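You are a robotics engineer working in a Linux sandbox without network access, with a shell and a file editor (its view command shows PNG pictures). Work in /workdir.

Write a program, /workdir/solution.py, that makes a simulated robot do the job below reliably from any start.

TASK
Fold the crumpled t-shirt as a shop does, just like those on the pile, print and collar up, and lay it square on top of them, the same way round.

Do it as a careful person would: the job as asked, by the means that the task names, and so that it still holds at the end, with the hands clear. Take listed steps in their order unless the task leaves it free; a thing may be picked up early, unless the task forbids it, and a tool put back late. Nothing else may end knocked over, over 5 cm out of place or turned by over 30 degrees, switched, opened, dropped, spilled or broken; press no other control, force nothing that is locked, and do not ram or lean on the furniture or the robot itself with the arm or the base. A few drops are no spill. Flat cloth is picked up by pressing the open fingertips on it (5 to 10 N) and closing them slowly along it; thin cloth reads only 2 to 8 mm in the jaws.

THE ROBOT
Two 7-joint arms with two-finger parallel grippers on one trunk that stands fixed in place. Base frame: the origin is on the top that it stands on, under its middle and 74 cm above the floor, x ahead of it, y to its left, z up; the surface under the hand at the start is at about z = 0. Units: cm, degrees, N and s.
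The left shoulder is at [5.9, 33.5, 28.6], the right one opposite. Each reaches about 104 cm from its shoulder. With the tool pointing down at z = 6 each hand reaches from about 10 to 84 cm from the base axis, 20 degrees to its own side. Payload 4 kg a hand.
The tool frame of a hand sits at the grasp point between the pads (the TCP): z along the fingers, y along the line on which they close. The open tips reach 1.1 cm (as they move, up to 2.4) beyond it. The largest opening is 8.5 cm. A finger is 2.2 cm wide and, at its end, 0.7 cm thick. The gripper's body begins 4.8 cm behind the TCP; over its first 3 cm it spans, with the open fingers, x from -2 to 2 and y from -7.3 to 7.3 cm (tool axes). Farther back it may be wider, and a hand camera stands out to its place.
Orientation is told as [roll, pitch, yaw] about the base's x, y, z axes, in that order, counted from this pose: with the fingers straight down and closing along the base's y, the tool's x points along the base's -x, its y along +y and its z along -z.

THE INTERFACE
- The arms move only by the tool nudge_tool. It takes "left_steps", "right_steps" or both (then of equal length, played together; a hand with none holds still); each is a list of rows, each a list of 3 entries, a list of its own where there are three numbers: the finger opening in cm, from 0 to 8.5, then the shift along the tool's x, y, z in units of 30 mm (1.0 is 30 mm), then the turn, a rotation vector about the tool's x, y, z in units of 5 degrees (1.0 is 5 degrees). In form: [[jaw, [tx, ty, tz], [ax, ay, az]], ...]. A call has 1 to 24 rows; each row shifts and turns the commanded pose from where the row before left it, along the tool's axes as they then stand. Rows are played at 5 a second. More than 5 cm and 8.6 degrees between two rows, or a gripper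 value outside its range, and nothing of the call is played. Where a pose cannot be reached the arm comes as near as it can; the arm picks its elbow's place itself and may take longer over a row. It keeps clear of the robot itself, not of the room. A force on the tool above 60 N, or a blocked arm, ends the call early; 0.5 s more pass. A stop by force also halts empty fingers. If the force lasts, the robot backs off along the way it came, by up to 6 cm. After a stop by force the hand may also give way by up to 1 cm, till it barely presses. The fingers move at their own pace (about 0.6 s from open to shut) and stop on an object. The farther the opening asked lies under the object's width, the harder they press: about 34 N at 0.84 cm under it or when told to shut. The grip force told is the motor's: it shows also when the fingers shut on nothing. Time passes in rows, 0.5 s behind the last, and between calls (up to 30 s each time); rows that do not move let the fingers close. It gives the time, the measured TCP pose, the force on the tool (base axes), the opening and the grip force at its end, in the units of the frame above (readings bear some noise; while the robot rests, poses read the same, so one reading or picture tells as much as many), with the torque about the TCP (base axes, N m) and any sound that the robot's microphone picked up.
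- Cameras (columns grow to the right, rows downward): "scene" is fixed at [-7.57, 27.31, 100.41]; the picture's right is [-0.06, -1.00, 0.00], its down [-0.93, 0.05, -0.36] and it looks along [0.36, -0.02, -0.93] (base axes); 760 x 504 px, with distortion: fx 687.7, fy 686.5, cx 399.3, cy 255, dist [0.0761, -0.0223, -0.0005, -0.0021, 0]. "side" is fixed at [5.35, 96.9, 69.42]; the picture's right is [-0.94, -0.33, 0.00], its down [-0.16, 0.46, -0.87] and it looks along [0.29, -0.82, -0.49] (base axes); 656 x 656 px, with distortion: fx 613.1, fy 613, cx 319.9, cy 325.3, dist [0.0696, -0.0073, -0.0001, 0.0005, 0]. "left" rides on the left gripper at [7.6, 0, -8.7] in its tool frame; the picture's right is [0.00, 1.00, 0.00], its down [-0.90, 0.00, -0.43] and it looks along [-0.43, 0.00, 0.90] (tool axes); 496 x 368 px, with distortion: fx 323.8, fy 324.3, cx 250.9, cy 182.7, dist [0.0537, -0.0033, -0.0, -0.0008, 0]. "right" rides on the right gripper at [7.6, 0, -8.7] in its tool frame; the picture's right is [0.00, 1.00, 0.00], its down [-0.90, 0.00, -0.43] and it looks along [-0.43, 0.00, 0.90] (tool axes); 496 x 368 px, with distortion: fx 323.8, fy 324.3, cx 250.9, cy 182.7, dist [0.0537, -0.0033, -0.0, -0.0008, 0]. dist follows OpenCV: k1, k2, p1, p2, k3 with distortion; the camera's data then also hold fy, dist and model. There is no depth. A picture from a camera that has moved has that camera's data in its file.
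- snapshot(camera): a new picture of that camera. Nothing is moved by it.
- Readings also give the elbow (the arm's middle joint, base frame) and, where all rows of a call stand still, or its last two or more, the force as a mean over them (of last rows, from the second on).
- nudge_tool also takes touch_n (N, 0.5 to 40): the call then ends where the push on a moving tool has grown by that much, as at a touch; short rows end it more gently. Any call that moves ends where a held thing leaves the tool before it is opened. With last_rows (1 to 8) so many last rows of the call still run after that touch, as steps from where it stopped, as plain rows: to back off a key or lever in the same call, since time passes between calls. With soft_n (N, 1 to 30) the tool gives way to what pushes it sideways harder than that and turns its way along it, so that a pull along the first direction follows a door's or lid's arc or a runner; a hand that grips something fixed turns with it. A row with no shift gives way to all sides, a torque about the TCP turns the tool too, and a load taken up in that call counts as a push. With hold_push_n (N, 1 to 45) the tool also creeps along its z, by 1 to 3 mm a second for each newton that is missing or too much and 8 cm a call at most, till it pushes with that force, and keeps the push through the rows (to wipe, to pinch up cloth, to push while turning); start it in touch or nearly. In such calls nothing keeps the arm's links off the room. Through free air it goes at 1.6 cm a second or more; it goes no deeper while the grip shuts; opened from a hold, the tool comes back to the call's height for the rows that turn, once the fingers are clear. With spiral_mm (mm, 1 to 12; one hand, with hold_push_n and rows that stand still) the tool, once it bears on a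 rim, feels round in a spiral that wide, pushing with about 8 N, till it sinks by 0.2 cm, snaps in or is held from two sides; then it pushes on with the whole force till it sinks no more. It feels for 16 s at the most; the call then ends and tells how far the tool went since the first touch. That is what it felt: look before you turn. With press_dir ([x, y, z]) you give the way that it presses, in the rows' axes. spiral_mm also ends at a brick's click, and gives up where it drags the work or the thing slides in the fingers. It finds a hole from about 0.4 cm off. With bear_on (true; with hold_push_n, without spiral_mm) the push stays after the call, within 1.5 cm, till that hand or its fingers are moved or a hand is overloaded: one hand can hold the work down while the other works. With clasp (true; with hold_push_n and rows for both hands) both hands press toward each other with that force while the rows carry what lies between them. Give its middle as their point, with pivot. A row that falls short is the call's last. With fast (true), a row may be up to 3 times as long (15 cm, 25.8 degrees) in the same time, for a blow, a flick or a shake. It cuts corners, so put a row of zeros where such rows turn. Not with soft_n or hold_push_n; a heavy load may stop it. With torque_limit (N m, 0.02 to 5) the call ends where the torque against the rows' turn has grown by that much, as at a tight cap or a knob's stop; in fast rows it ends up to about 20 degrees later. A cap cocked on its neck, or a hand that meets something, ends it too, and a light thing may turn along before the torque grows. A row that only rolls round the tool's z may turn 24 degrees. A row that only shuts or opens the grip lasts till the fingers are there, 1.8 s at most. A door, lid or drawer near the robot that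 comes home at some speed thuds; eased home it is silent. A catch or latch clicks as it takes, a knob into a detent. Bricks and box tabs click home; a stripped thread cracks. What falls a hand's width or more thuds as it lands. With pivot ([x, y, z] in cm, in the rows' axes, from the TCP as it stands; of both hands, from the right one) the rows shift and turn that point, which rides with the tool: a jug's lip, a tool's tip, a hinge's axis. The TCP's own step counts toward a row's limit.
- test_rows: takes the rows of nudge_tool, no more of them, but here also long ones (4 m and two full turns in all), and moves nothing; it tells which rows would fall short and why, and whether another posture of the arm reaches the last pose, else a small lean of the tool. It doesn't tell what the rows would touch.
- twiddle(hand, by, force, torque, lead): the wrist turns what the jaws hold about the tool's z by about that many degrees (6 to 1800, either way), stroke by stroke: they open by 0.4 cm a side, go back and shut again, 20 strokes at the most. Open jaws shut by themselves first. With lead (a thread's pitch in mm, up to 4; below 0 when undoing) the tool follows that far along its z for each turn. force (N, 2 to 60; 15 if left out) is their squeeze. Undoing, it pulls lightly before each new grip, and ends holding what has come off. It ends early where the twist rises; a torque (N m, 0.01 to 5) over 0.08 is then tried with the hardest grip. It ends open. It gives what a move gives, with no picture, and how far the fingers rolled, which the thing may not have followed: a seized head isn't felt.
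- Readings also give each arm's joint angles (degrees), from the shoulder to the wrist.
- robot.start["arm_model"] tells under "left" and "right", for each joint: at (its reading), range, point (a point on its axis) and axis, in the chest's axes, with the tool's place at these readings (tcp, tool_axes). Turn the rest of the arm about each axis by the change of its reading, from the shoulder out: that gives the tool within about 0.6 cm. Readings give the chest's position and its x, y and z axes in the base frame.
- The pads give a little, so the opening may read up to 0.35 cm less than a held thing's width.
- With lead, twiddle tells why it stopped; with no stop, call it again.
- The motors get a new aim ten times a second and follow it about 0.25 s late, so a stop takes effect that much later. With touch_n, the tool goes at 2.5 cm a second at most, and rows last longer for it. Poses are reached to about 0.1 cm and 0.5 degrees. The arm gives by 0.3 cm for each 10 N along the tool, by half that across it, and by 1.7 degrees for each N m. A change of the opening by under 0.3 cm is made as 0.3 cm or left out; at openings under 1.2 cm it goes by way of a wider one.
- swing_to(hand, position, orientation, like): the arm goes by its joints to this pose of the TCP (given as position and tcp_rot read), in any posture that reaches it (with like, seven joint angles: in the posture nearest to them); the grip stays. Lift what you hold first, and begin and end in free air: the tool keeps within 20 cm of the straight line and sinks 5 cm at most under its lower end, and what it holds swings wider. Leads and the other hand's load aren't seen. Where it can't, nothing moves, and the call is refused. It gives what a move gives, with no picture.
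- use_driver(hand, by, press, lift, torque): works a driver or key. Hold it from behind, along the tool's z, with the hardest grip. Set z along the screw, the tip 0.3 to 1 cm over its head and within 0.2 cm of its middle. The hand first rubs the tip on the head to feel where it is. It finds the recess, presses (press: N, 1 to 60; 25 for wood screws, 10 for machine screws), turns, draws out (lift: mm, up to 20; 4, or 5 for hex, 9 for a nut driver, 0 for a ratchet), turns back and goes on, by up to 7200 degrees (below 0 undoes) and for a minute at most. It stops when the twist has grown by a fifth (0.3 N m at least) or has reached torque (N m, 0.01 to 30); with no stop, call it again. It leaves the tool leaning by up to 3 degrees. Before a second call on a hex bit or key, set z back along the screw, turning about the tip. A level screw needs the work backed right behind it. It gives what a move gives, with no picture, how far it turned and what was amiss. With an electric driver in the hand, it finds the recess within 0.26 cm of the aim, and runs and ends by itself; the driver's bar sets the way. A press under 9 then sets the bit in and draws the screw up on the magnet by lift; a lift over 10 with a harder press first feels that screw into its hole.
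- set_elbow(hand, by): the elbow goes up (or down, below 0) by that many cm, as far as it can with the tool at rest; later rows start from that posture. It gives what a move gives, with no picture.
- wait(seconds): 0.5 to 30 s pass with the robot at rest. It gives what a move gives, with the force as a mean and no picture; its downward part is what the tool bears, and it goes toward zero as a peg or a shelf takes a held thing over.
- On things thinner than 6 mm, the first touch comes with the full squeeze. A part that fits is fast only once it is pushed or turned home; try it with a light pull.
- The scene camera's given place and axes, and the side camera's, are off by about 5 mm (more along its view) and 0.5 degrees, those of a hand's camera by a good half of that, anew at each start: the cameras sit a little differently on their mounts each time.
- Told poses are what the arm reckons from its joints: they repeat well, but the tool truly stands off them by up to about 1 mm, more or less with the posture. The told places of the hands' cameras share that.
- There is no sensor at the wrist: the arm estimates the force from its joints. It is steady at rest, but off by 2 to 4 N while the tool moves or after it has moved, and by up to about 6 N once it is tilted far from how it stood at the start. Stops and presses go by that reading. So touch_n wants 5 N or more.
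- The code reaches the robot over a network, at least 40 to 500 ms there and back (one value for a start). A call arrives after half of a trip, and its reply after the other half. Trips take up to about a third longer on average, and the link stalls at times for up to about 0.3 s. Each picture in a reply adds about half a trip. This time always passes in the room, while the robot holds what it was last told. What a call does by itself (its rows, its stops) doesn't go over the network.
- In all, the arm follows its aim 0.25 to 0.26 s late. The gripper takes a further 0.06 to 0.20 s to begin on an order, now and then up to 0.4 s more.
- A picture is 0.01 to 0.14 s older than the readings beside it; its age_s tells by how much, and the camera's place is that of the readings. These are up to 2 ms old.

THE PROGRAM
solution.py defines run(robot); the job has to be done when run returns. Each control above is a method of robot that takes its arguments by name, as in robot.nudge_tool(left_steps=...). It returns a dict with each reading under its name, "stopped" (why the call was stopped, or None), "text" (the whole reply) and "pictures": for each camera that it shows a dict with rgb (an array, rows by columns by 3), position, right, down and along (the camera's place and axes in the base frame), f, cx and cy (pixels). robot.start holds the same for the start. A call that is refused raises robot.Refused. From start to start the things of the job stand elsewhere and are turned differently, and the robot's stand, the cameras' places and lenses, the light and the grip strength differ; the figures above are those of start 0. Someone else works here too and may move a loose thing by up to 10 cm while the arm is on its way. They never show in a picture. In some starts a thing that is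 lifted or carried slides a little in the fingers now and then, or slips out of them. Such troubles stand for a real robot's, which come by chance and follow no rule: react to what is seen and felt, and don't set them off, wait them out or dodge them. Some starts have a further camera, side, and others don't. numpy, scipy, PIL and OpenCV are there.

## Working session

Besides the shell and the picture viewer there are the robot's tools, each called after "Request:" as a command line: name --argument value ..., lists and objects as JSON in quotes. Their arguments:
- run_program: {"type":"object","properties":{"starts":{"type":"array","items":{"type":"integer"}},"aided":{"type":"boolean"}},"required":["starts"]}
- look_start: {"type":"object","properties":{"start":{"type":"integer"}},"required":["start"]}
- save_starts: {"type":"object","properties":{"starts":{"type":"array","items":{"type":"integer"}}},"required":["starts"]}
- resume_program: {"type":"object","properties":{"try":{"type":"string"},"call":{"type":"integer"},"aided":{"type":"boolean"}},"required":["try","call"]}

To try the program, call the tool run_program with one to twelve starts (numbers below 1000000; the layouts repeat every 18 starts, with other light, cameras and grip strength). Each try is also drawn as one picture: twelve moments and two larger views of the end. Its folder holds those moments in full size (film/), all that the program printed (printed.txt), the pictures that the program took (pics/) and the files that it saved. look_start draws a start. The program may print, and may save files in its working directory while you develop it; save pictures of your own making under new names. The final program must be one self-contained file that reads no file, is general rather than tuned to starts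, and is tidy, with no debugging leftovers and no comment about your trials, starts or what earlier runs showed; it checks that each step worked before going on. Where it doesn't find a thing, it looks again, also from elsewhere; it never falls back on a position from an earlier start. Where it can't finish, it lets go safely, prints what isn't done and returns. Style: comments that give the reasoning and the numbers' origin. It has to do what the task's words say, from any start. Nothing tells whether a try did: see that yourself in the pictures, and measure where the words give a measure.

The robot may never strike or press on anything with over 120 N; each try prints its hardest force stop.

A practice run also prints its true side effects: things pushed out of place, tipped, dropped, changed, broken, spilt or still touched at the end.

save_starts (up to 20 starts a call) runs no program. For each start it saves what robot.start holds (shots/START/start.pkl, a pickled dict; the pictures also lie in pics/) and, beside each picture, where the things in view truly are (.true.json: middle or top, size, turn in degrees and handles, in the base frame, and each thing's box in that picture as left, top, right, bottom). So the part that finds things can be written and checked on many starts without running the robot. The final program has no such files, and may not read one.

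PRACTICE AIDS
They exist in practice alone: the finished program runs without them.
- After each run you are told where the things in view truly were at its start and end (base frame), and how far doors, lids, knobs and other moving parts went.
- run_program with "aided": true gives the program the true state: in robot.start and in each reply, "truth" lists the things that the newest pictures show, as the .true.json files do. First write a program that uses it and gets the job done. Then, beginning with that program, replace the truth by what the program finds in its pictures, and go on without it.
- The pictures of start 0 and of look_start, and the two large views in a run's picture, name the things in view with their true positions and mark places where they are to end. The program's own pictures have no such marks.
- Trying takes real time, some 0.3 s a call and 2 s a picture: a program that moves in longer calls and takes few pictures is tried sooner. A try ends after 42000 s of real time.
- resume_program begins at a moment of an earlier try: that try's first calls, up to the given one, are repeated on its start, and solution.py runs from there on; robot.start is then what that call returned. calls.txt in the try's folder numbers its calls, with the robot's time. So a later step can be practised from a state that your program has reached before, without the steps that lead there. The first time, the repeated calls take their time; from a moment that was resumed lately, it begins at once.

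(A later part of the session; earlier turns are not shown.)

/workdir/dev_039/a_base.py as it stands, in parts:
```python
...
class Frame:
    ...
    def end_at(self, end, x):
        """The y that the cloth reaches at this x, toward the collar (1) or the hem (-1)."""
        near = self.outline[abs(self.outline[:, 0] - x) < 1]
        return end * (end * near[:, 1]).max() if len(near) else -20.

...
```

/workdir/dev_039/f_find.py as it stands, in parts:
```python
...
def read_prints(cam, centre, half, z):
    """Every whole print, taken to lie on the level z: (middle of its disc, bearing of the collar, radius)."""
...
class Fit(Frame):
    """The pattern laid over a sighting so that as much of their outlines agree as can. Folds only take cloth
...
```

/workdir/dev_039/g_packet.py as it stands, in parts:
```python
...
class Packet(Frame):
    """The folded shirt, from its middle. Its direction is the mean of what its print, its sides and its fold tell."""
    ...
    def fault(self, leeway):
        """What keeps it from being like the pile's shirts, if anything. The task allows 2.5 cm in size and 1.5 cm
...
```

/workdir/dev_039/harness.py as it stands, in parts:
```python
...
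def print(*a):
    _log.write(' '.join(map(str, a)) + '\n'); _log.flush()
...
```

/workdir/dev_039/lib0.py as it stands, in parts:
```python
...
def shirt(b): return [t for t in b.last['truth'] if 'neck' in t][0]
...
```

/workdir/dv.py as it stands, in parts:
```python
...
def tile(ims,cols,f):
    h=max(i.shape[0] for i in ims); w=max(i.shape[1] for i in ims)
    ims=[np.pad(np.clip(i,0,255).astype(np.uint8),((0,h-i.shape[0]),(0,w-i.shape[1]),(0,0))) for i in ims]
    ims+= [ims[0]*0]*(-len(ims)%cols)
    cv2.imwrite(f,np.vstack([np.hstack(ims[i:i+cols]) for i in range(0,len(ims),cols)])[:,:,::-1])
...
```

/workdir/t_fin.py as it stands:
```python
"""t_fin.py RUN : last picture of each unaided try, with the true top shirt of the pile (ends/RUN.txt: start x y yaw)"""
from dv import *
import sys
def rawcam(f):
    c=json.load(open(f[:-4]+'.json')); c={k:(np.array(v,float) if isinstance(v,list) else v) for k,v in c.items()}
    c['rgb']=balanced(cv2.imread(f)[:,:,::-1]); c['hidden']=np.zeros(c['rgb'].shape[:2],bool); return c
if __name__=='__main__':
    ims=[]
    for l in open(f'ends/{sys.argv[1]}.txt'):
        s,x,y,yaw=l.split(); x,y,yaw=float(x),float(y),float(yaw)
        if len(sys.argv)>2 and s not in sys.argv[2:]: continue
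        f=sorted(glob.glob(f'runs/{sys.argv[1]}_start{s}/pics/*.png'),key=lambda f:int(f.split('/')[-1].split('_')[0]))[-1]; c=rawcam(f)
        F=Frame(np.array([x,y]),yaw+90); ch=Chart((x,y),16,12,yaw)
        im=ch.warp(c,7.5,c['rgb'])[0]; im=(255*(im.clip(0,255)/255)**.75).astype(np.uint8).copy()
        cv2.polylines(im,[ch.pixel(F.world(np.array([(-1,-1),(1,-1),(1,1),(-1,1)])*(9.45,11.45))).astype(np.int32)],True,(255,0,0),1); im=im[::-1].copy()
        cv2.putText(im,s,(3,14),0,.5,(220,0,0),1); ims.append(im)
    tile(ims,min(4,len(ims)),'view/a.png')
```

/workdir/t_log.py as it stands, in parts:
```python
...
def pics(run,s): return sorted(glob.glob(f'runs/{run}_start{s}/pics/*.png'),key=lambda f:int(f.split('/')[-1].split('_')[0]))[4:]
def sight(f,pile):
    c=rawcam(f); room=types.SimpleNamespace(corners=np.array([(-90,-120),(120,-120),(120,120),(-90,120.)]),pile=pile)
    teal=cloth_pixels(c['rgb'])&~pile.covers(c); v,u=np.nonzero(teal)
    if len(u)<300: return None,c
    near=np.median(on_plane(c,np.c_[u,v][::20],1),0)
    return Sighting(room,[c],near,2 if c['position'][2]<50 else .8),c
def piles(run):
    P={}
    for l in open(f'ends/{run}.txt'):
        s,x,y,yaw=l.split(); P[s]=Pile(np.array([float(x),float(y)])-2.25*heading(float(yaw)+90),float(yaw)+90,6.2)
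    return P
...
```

View /workdir/view/a.png

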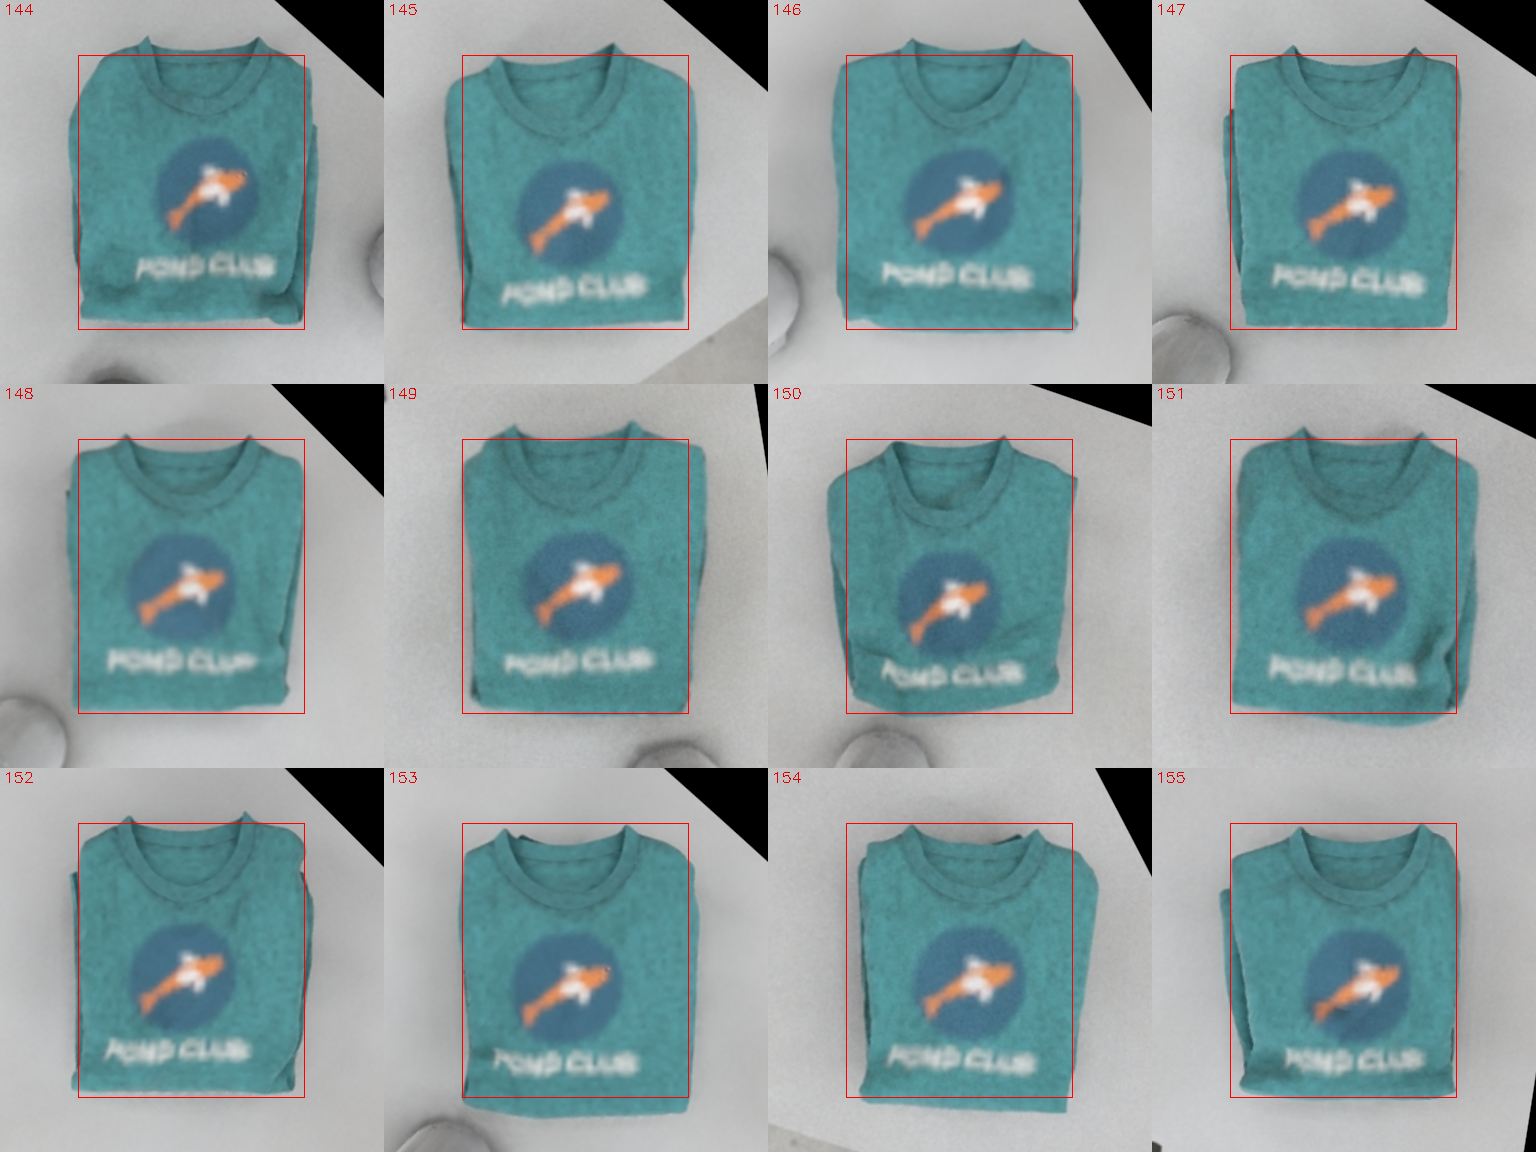

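```bash
cd /workdir; cat t_log.py; python3 t_log.py 039 2>&1 | cut -c1-900; cat endview.py; cat t_seq.py; ls runs/039_start150/film
```

```text
"""t_log.py RUN [starts]: the program's checks, redone on the pictures of unaided tries"""
from t_fin import *
import types
def pics(run,s): return sorted(glob.glob(f'runs/{run}_start{s}/pics/*.png'),key=lambda f:int(f.split('/')[-1].split('_')[0]))[4:]
def sight(f,pile):
    c=rawcam(f); room=types.SimpleNamespace(corners=np.array([(-90,-120),(120,-120),(120,120),(-90,120.)]),pile=pile)
    teal=cloth_pixels(c['rgb'])&~pile.covers(c); v,u=np.nonzero(teal)
    if len(u)<300: return None,c
    near=np.median(on_plane(c,np.c_[u,v][::20],1),0)
    return Sighting(room,[c],near,2 if c['position'][2]<50 else .8),c
def piles(run):
    P={}
    for l in open(f'ends/{run}.txt'):
        s,x,y,yaw=l.split(); P[s]=Pile(np.array([float(x),float(y)])-2.25*heading(float(yaw)+90),float(yaw)+90,6.2)
    return P
if __name__=='__main__':
  for s,pile in piles(sys.argv[1]).items():
    if len(sys.argv)>2 and s not in sys.argv[2:]: continue
    print('==',s)
    for f in pics(sys.argv[1],s):
        name=f.split('/')[-1][:-4]; shirt,c=sight(f,pile)
        P=read_prints(c,pile.centre,8,8.2)
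        if P and P[0][2]<5.1 and (shirt is None or shirt.area<200):
            print(name,'   ONPILE',pile.local(P[0][0]).round(1),'turn %.1f'%wrap(P[0][1]-pile.collar),fault_on_pile(pile,c)); continue
        if shirt is None or not shirt.area or not shirt.print or shirt.area>1150: continue
        fit=Fit(shirt); cut='CUT' if len(shirt.cut_off)>=24 else ''
        if shirt.area<620 and fit.end_at(-1,0)>-29:
            p=Packet(shirt); print(name,'  PACKET',p.size.round(1),'jut %.1f fill %.2f'%(p.jutting,p.filled),p.disc.round(1),'neck %.1f skew %.1f'%(p.neck,p.skew),p.fault(),cut,pile.local(p.origin).round(0)); continue
        narrow=[k for k in SIDES if 4<fit.edge(k).min() and fit.edge(k)[:-2].max()<12.3]
        if not narrow: continue
        fit.square_up(narrow); E={k:fit.edge(k) for k in SIDES}; skew=abs(wrap(fit.collar-shirt.print[1]))
        whole=lambda k:(-2.8<fit.end_at(1,0)<2.5 and -1.6<fit.end_at(1,6*k)<2.5 and all(abs(fit.end_at(-1,x)+LENGTH)<3.5 for x in (0,6*k)))
        due=STRIP_AT if len(narrow)==2 else FIRST_AT.mean()
        print(name,'STRIP' if len(narrow)==2 else 'half',[f"{k}: {E[k].mean():.1f} ptp {np.ptp(E[k]):.1f} {'' if whole(k) else 'NOTWHOLE'}" for k in narrow],'skew %.1f neck %.1f'%(skew,fit.neck_at(9)),'ok' if all(skew<6.5 and abs(E[k].mean()-due)<1.4 and np.ptp(E[k])<2.2 and whole(k) for k in narrow) else 'REJ',cut)
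== 144
095_right half ['-1: 7.9 ptp 0.5 '] skew 1.2 neck -0.6 ok 
107_right STRIP ['-1: 9.3 ptp 0.9 ', '1: 8.0 ptp 0.9 '] skew 1.7 neck -0.2 ok 
Traceback (most recent call last):
  File "/workdir/t_log.py", line 28, in <module>
    p=Packet(shirt); print(name,'  PACKET',p.size.round(1),'jut %.1f fill %.2f'%(p.jutting,p.filled),p.disc.round(1),'neck %.1f skew %.1f'%(p.neck,p.skew),p.fault(),cut,pile.local(p.origin).round(0)); continue
                                                                                                                                                           ~~~~~~~^^
TypeError: Packet.fault() missing 1 required positional argument: 'leeway'
# endview.py RUN START...: last picture from above with the pile's shirts' true boxes
from dv import *
import sys
ims=[]
for s in sys.argv[2:]:
    c=loadcam(sorted(glob.glob(f'runs/{sys.argv[1]}_start{s}/cam*.pkl'))[-1]); P=sorted([t for t in c['truth'] if 'folded' in t['name']],key=lambda t:-t['centre'][2]); t=[t for t in c['truth'] if 'neck' in t][0]
    ch=Chart(P[0]['centre'][:2],18,20,P[0]['yaw']); im=ch.warp(c,7.5,c['rgb'])[0]; im=(255*(im.clip(0,255)/255)**.75).astype(np.uint8).copy()
    for p,col in zip(P,((255,0,0),(255,160,0),(255,255,0))):
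        cv2.polylines(im,[ch.pixel(p['centre'][:2]+np.array([(-1,-1),(1,-1),(1,1),(-1,1)])*(9.45,11.45)@turn2(p['yaw']).T).astype(np.int32)],True,col,1)
    print(s,'corners',((np.array(t['corners'])[:,:2]-P[0]['centre'][:2])@turn2(P[0]['yaw'])).round(1).tolist(),'top',t['top_z'])
    ims.append(im[::-1])
tile(ims,min(4,len(ims)),'view/a.png')
"""t_seq.py RUN START [a b]: the program's own pictures of an unaided try, in order"""
from dv import *
import sys
fs=sorted(glob.glob(f'runs/{sys.argv[1]}_start{sys.argv[2]}/pics/*.png'),key=lambda f:int(f.split('/')[-1].split('_')[0]))[4:]
if len(sys.argv)>3: fs=fs[int(sys.argv[3]):int(sys.argv[4])]
ims=[]
for f in fs:
    im=cv2.resize(cv2.imread(f)[:,:,::-1],(222,165),interpolation=cv2.INTER_AREA).copy(); cv2.putText(im,f.split('/')[-1][:-4],(3,12),0,.4,(255,0,0),1); ims.append(im)
tile(ims,8,'view/a.png')
00_0s.png
01_47s.png
02_75s.png
03_120s.png
04_172s.png
05_224s.png
06_316s.png
07_398s.png
08_557s.png
09_774s.png
10_864s.png
11_997s.png
```

```bash
cd /workdir; cat t_del.py; python3 - <<'E'
from dv import *
ims=[]
for s in range(144,156):
    im=cv2.imread(f'runs/039_start{s}/film.png')[600:1000,0:640,::-1].copy()
    im=cv2.resize(im,(512,320),interpolation=cv2.INTER_AREA); cv2.putText(im,str(s),(20,18),0,.6,(255,0,0),2); ims.append(im)
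tile(ims,3,'view/b.png')
E
cat > t_cnt.py <<'E'
"""t_cnt.py RUN: per try, pictures with a folded shirt on the pile, and folded packets on the table"""
from t_log import *
for s,pile in piles(sys.argv[1]).items():
    ev=[]
    for f in pics(sys.argv[1],s):
        n=f.split('/')[-1].split('_')[0]; shirt,c=sight(f,pile)
        P=read_prints(c,pile.centre,8,8.2)
        if P and (shirt is None or shirt.area<200) and 'scene' not in f: ev.append(n+':PILE'); continue
        if 'scene' in f: ev.append(n+':scene'); continue
        if shirt is None or not shirt.area or not shirt.print or shirt.area>620: continue
        try:
            if Fit(shirt).end_at(-1,0)>-29: ev.append(n+(':bad' if Packet(shirt).fault(1) else ':ok'))
        except Exception as e: pass
    print(s,len(pics(sys.argv[1],s)),'pics',' '.join(ev))
E
python3 t_cnt.py 039
```

```text
"""t_del.py RUN: every delivery of the unaided tries: packet before, and on the pile with the check's verdict"""
from t_log import *
import dv
notes=[]; dv.note=lambda *a:notes.append(' '.join(map(str,a)))
ims=[]
for s,pile in piles(sys.argv[1]).items():
    fs=pics(sys.argv[1],s); last=None
    for i,f in enumerate(fs):
        c=rawcam(f); hit=on_plane(c,[(c['cx'],c['cy']-45)],7)[0]
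        if np.linalg.norm(hit-pile.centre)>9 or c['position'][2]>54: last=None; continue
        P=[p for p in piles_in(c,pile.centre,26) if np.linalg.norm(p.centre-pile.centre)<14]
        if last is None:
            if P: last=min(P,key=lambda p:np.linalg.norm(p.centre-pile.centre)),i
            continue
        p,j=last; last=None; fault=fault_on_pile(p,c); print(s,f.split('/')[-1],notes[-1],'|',fault)
        shirt,c0=sight(fs[j-1],p); pk=Packet(shirt); print('      berth',p.aim.local(pk.origin).round(1),round(wrap(pk.collar-p.aim.collar)),pk.size.round(1),'jut %.1f'%pk.jutting)
        out=[]
        for cam,F,z in ((c0,pk,2),(c,p,7.8)):
            ch=Chart(F.origin,15,9,F.collar-90); im=ch.warp(cam,z,cam['rgb'])[0]; im=(255*(im.clip(0,255)/255)**.75).astype(np.uint8).copy()
            cv2.polylines(im,[ch.pixel(F.world(np.array([(-1,-1),(1,-1),(1,1),(-1,1)])*(9.45,11.45))).astype(np.int32)],True,(255,0,0),1); out.append(im[::-1].copy())
        im=np.hstack(out); cv2.putText(im,s+' '+f.split('/')[-1][:3]+(' REJ' if fault else ''),(3,14),0,.5,(220,0,0),1); ims.append(im)
tile(ims,3,'view/a.png')
144 12 pics 121:ok 132:ok 141:ok 164:PILE
145 24 pics 138:bad 231:ok 234:bad 244:ok 246:ok
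146 19 pics 104:scene 176:ok 179:ok 189:ok 198:ok 215:PILE
147 41 pics 132:ok 141:ok 150:bad 164:bad 363:ok 366:ok 374:ok 383:bad 498:ok 507:ok 509:bad 523:PILE
148 11 pics 127:ok 137:ok 140:ok 157:PILE
149 15 pics 137:ok 140:ok 152:ok 161:ok 163:bad 179:PILE
150 29 pics 158:bad 312:bad 321:ok 329:ok 331:bad
151 57 pics 144:ok 160:bad 454:ok 464:ok 482:PILE 666:ok 675:ok 692:PILE
152 45 pics 151:ok 162:ok 164:ok 179:PILE 221:bad 223:bad 226:bad 229:bad 398:ok 401:ok 410:ok 412:bad 426:PILE
153 86 pics 353:bad 467:ok 475:ok 484:ok 491:ok 697:bad 765:ok 775:ok 785:ok 801:PILE 1036:ok 1044:ok
154 33 pics 199:ok 208:bad 270:ok 411:ok 419:ok 422:bad 436:PILE
155 15 pics 151:ok 161:ok 168:bad 171:ok
```

View /workdir/view/b.png

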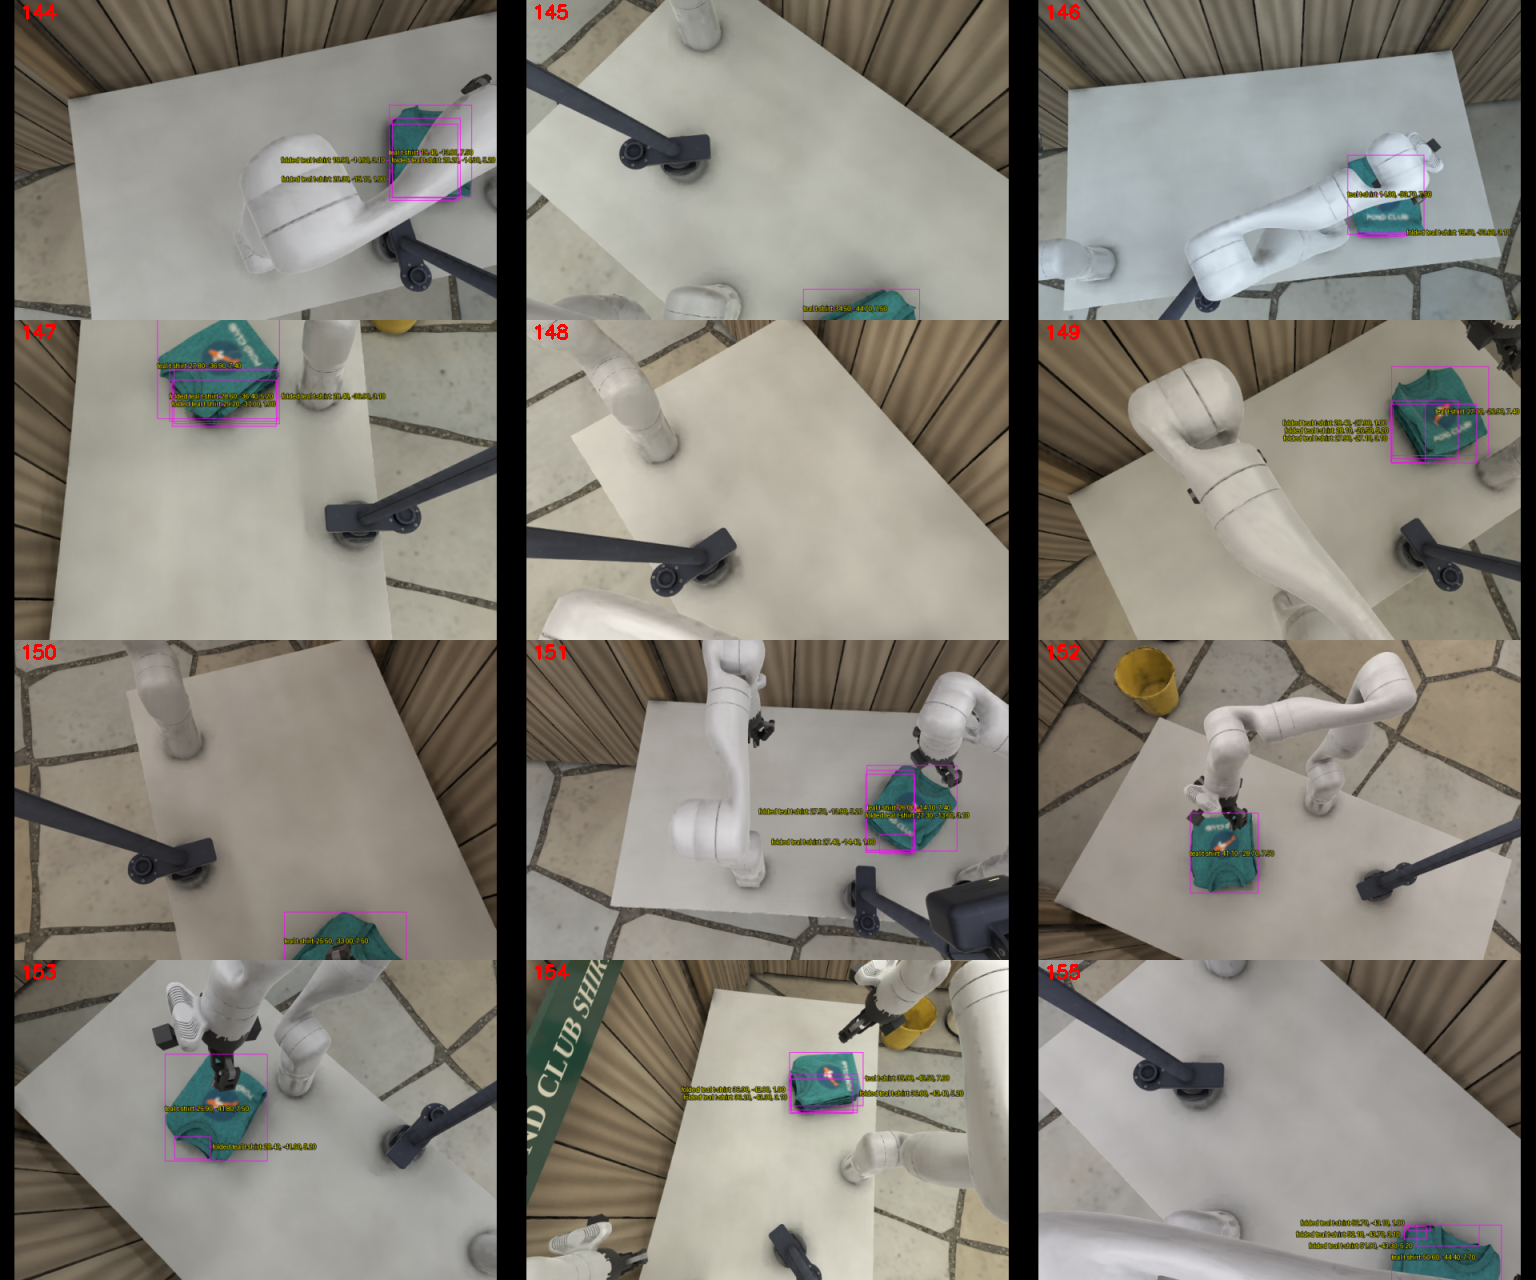

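```bash
cd /workdir; python3 t_seq.py 039 153; cp view/a.png view/s153.png; python3 - <<'E'
from dv import *
ims=[]
for s in (147,151,152):
    fs=sorted(glob.glob(f'runs/039_start{s}/pics/*.png'),key=lambda f:int(f.split('/')[-1].split('_')[0]))[4:]
    for f in fs:
        im=cv2.resize(cv2.imread(f)[:,:,::-1],(156,116),interpolation=cv2.INTER_AREA).copy(); cv2.putText(im,f"{s}:"+f.split('/')[-1].split('_')[0],(3,12),0,.4,(255,0,0),1); ims.append(im)
tile(ims,12,'view/s3.png')
E
cmp solution.py solution_039.txt && cmp solution.py runs/039_start155/solution.py && echo same; grep -nE "open\(|pickle|truth|DBG|note\(|start [0-9]|layout|trial" solution.py; grep -n "print(" solution.py | grep -v "_print(\|prints("
```

```text
same
1097:        grid, trials = Chart(self.shirt.centre, 50, 1), []
1105:            trials.append((scores.max(), *(middle + 20 * heading(angle + 90)), angle))
1106:        return [np.array(t[1:]) for t in sorted(trials, reverse=True)[:5]]
1757:def shoulder_open(fit, side):
1763:    if shoulder_open(fit, side):
1964:            to_go, kind = (0.3, 'flank') if shoulder_open(fit, s) else (0.5 if neck and hem else 1, 'side')
2045:            print('Not done: the shirt is on the pile, but %s.' % fault)
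2056:        print('Not done: %s (%s).' % (job.undone, trouble))
```

View /workdir/view/s153.png

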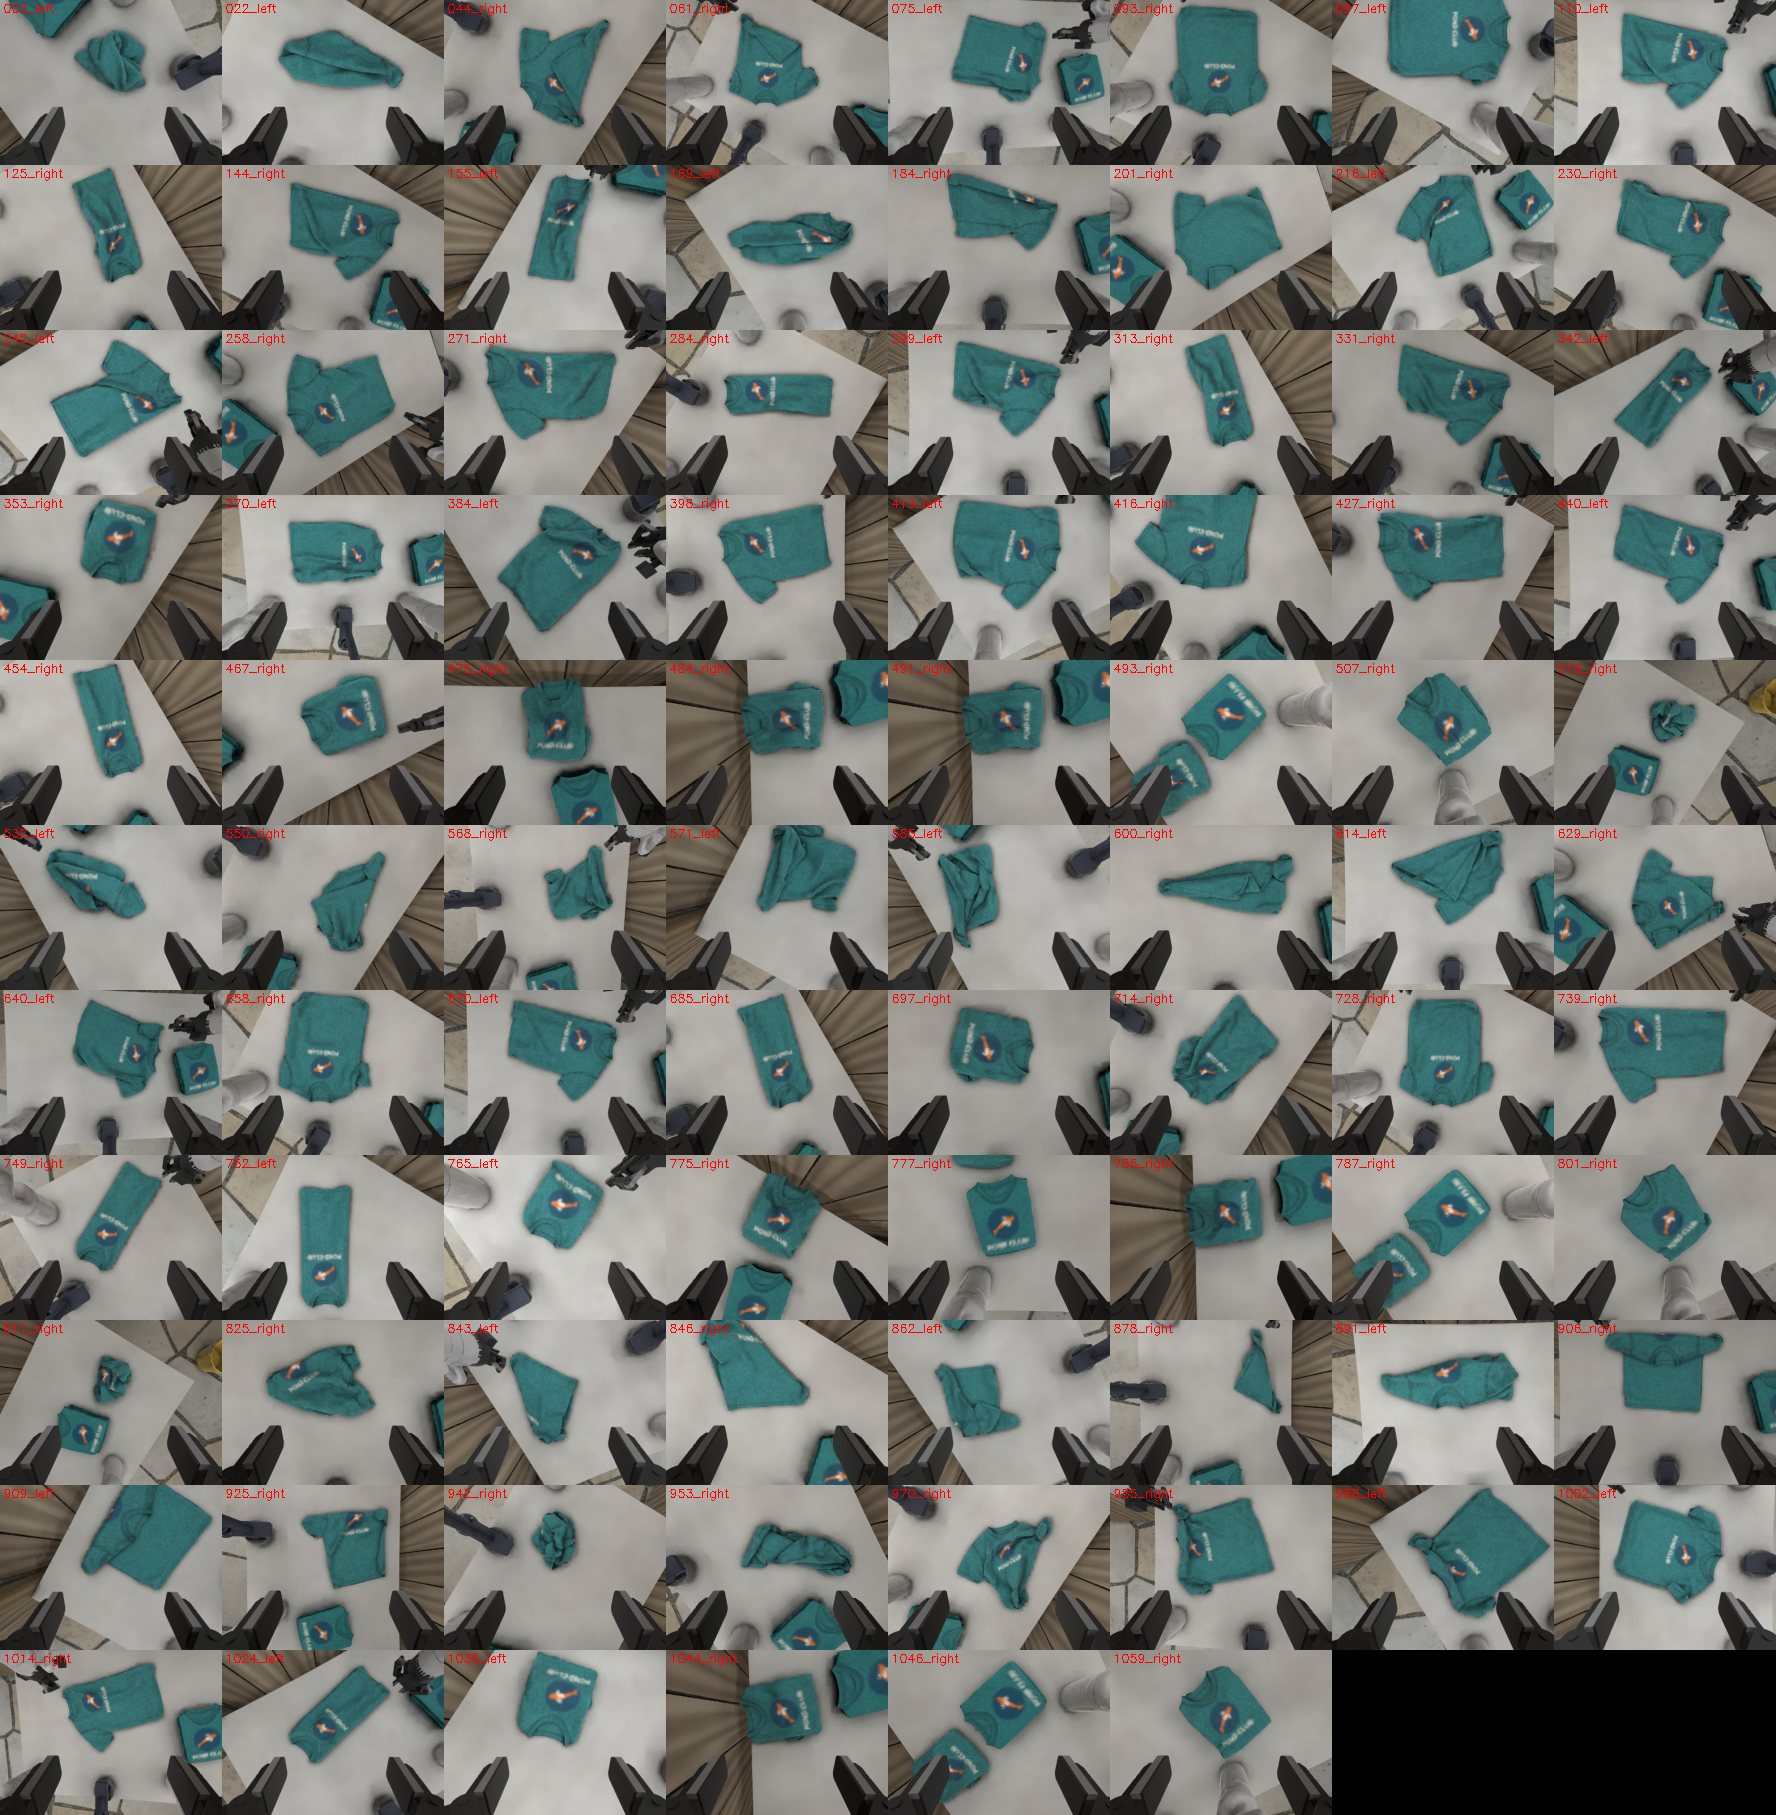

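View /workdir/view/s3.png

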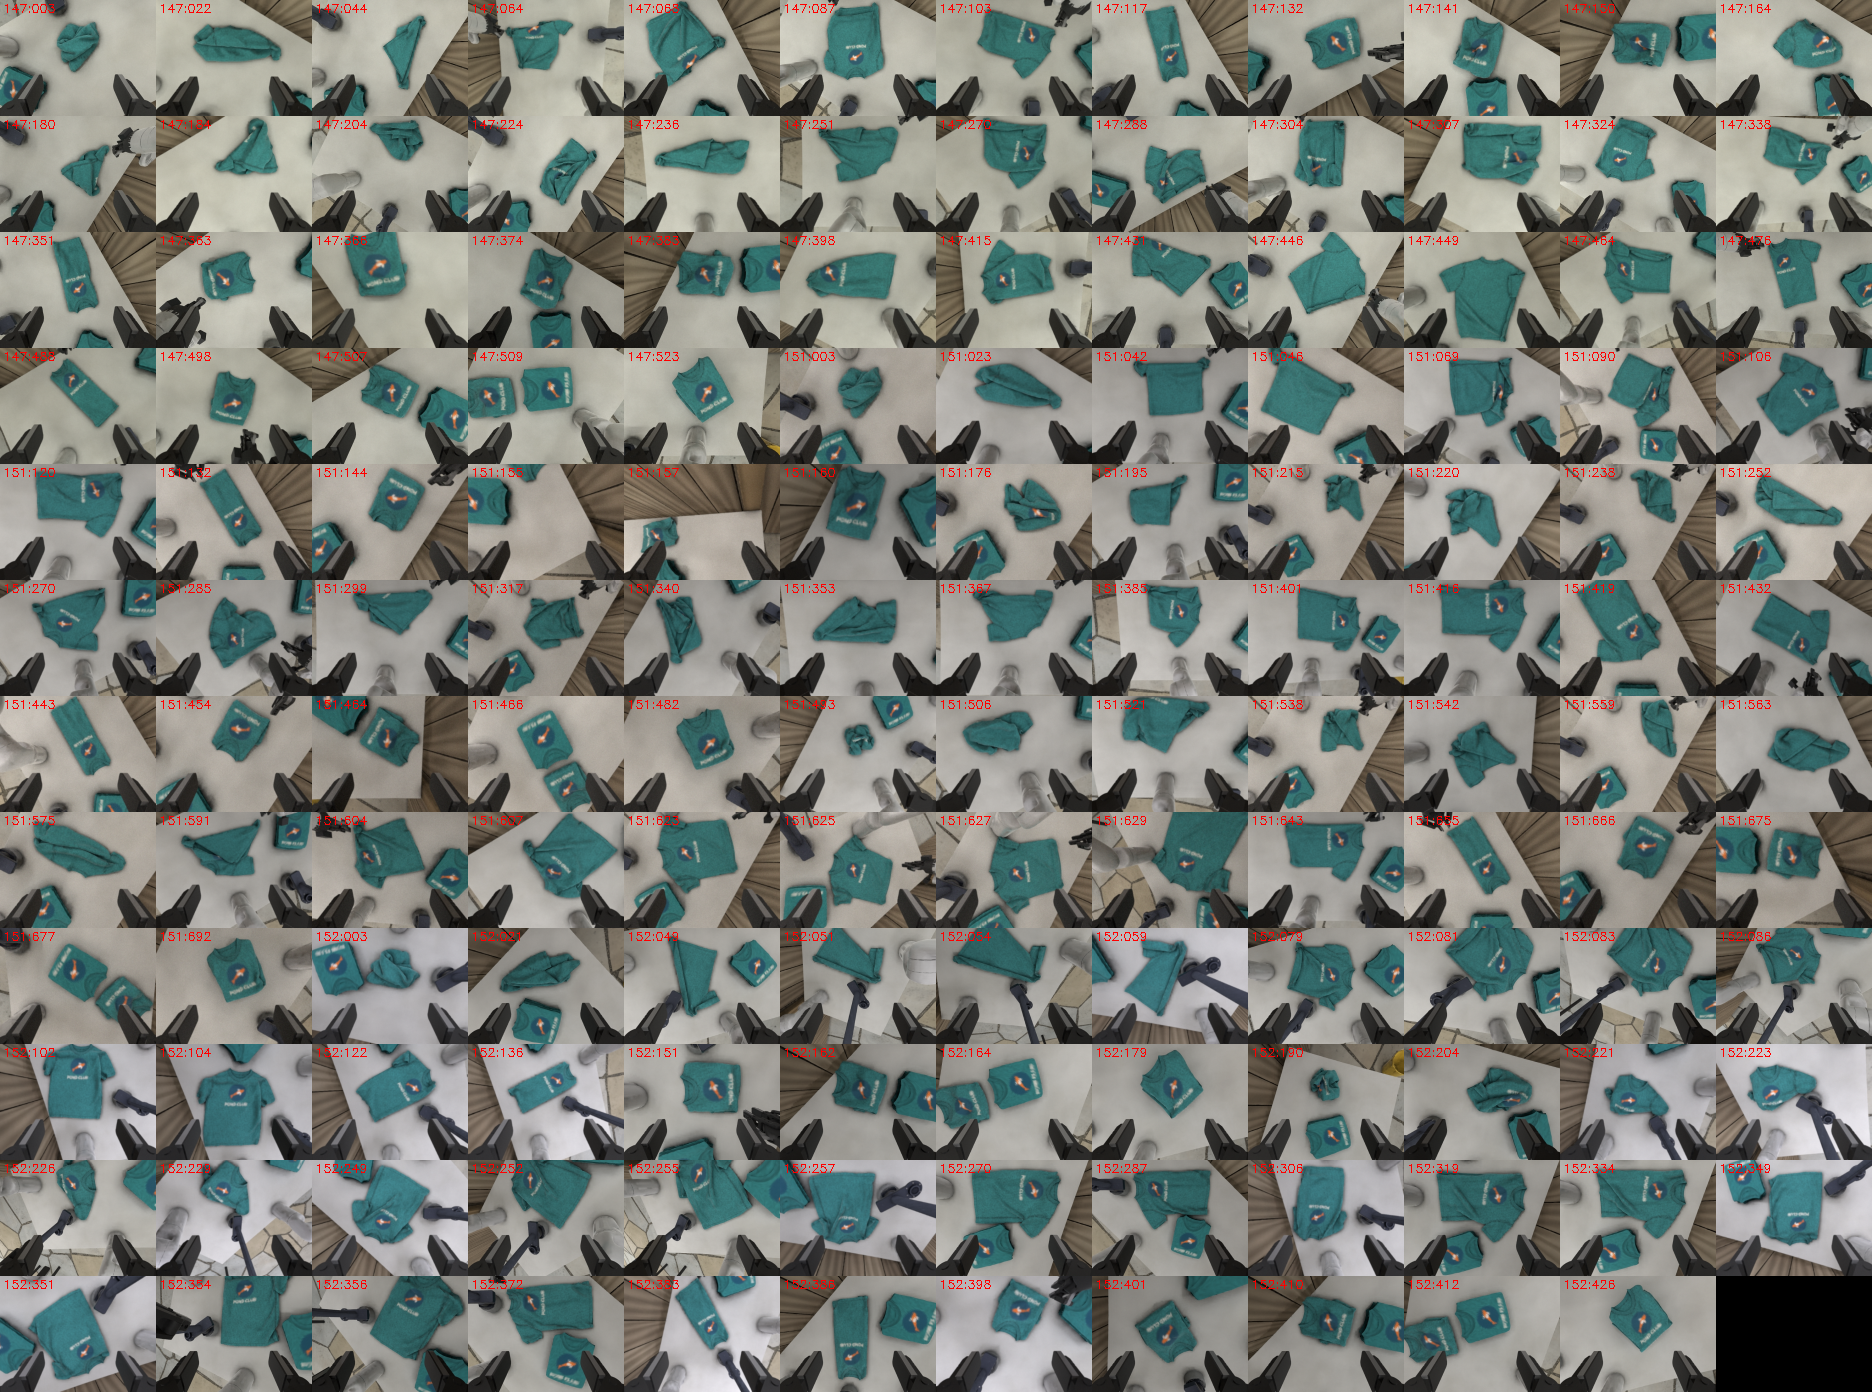

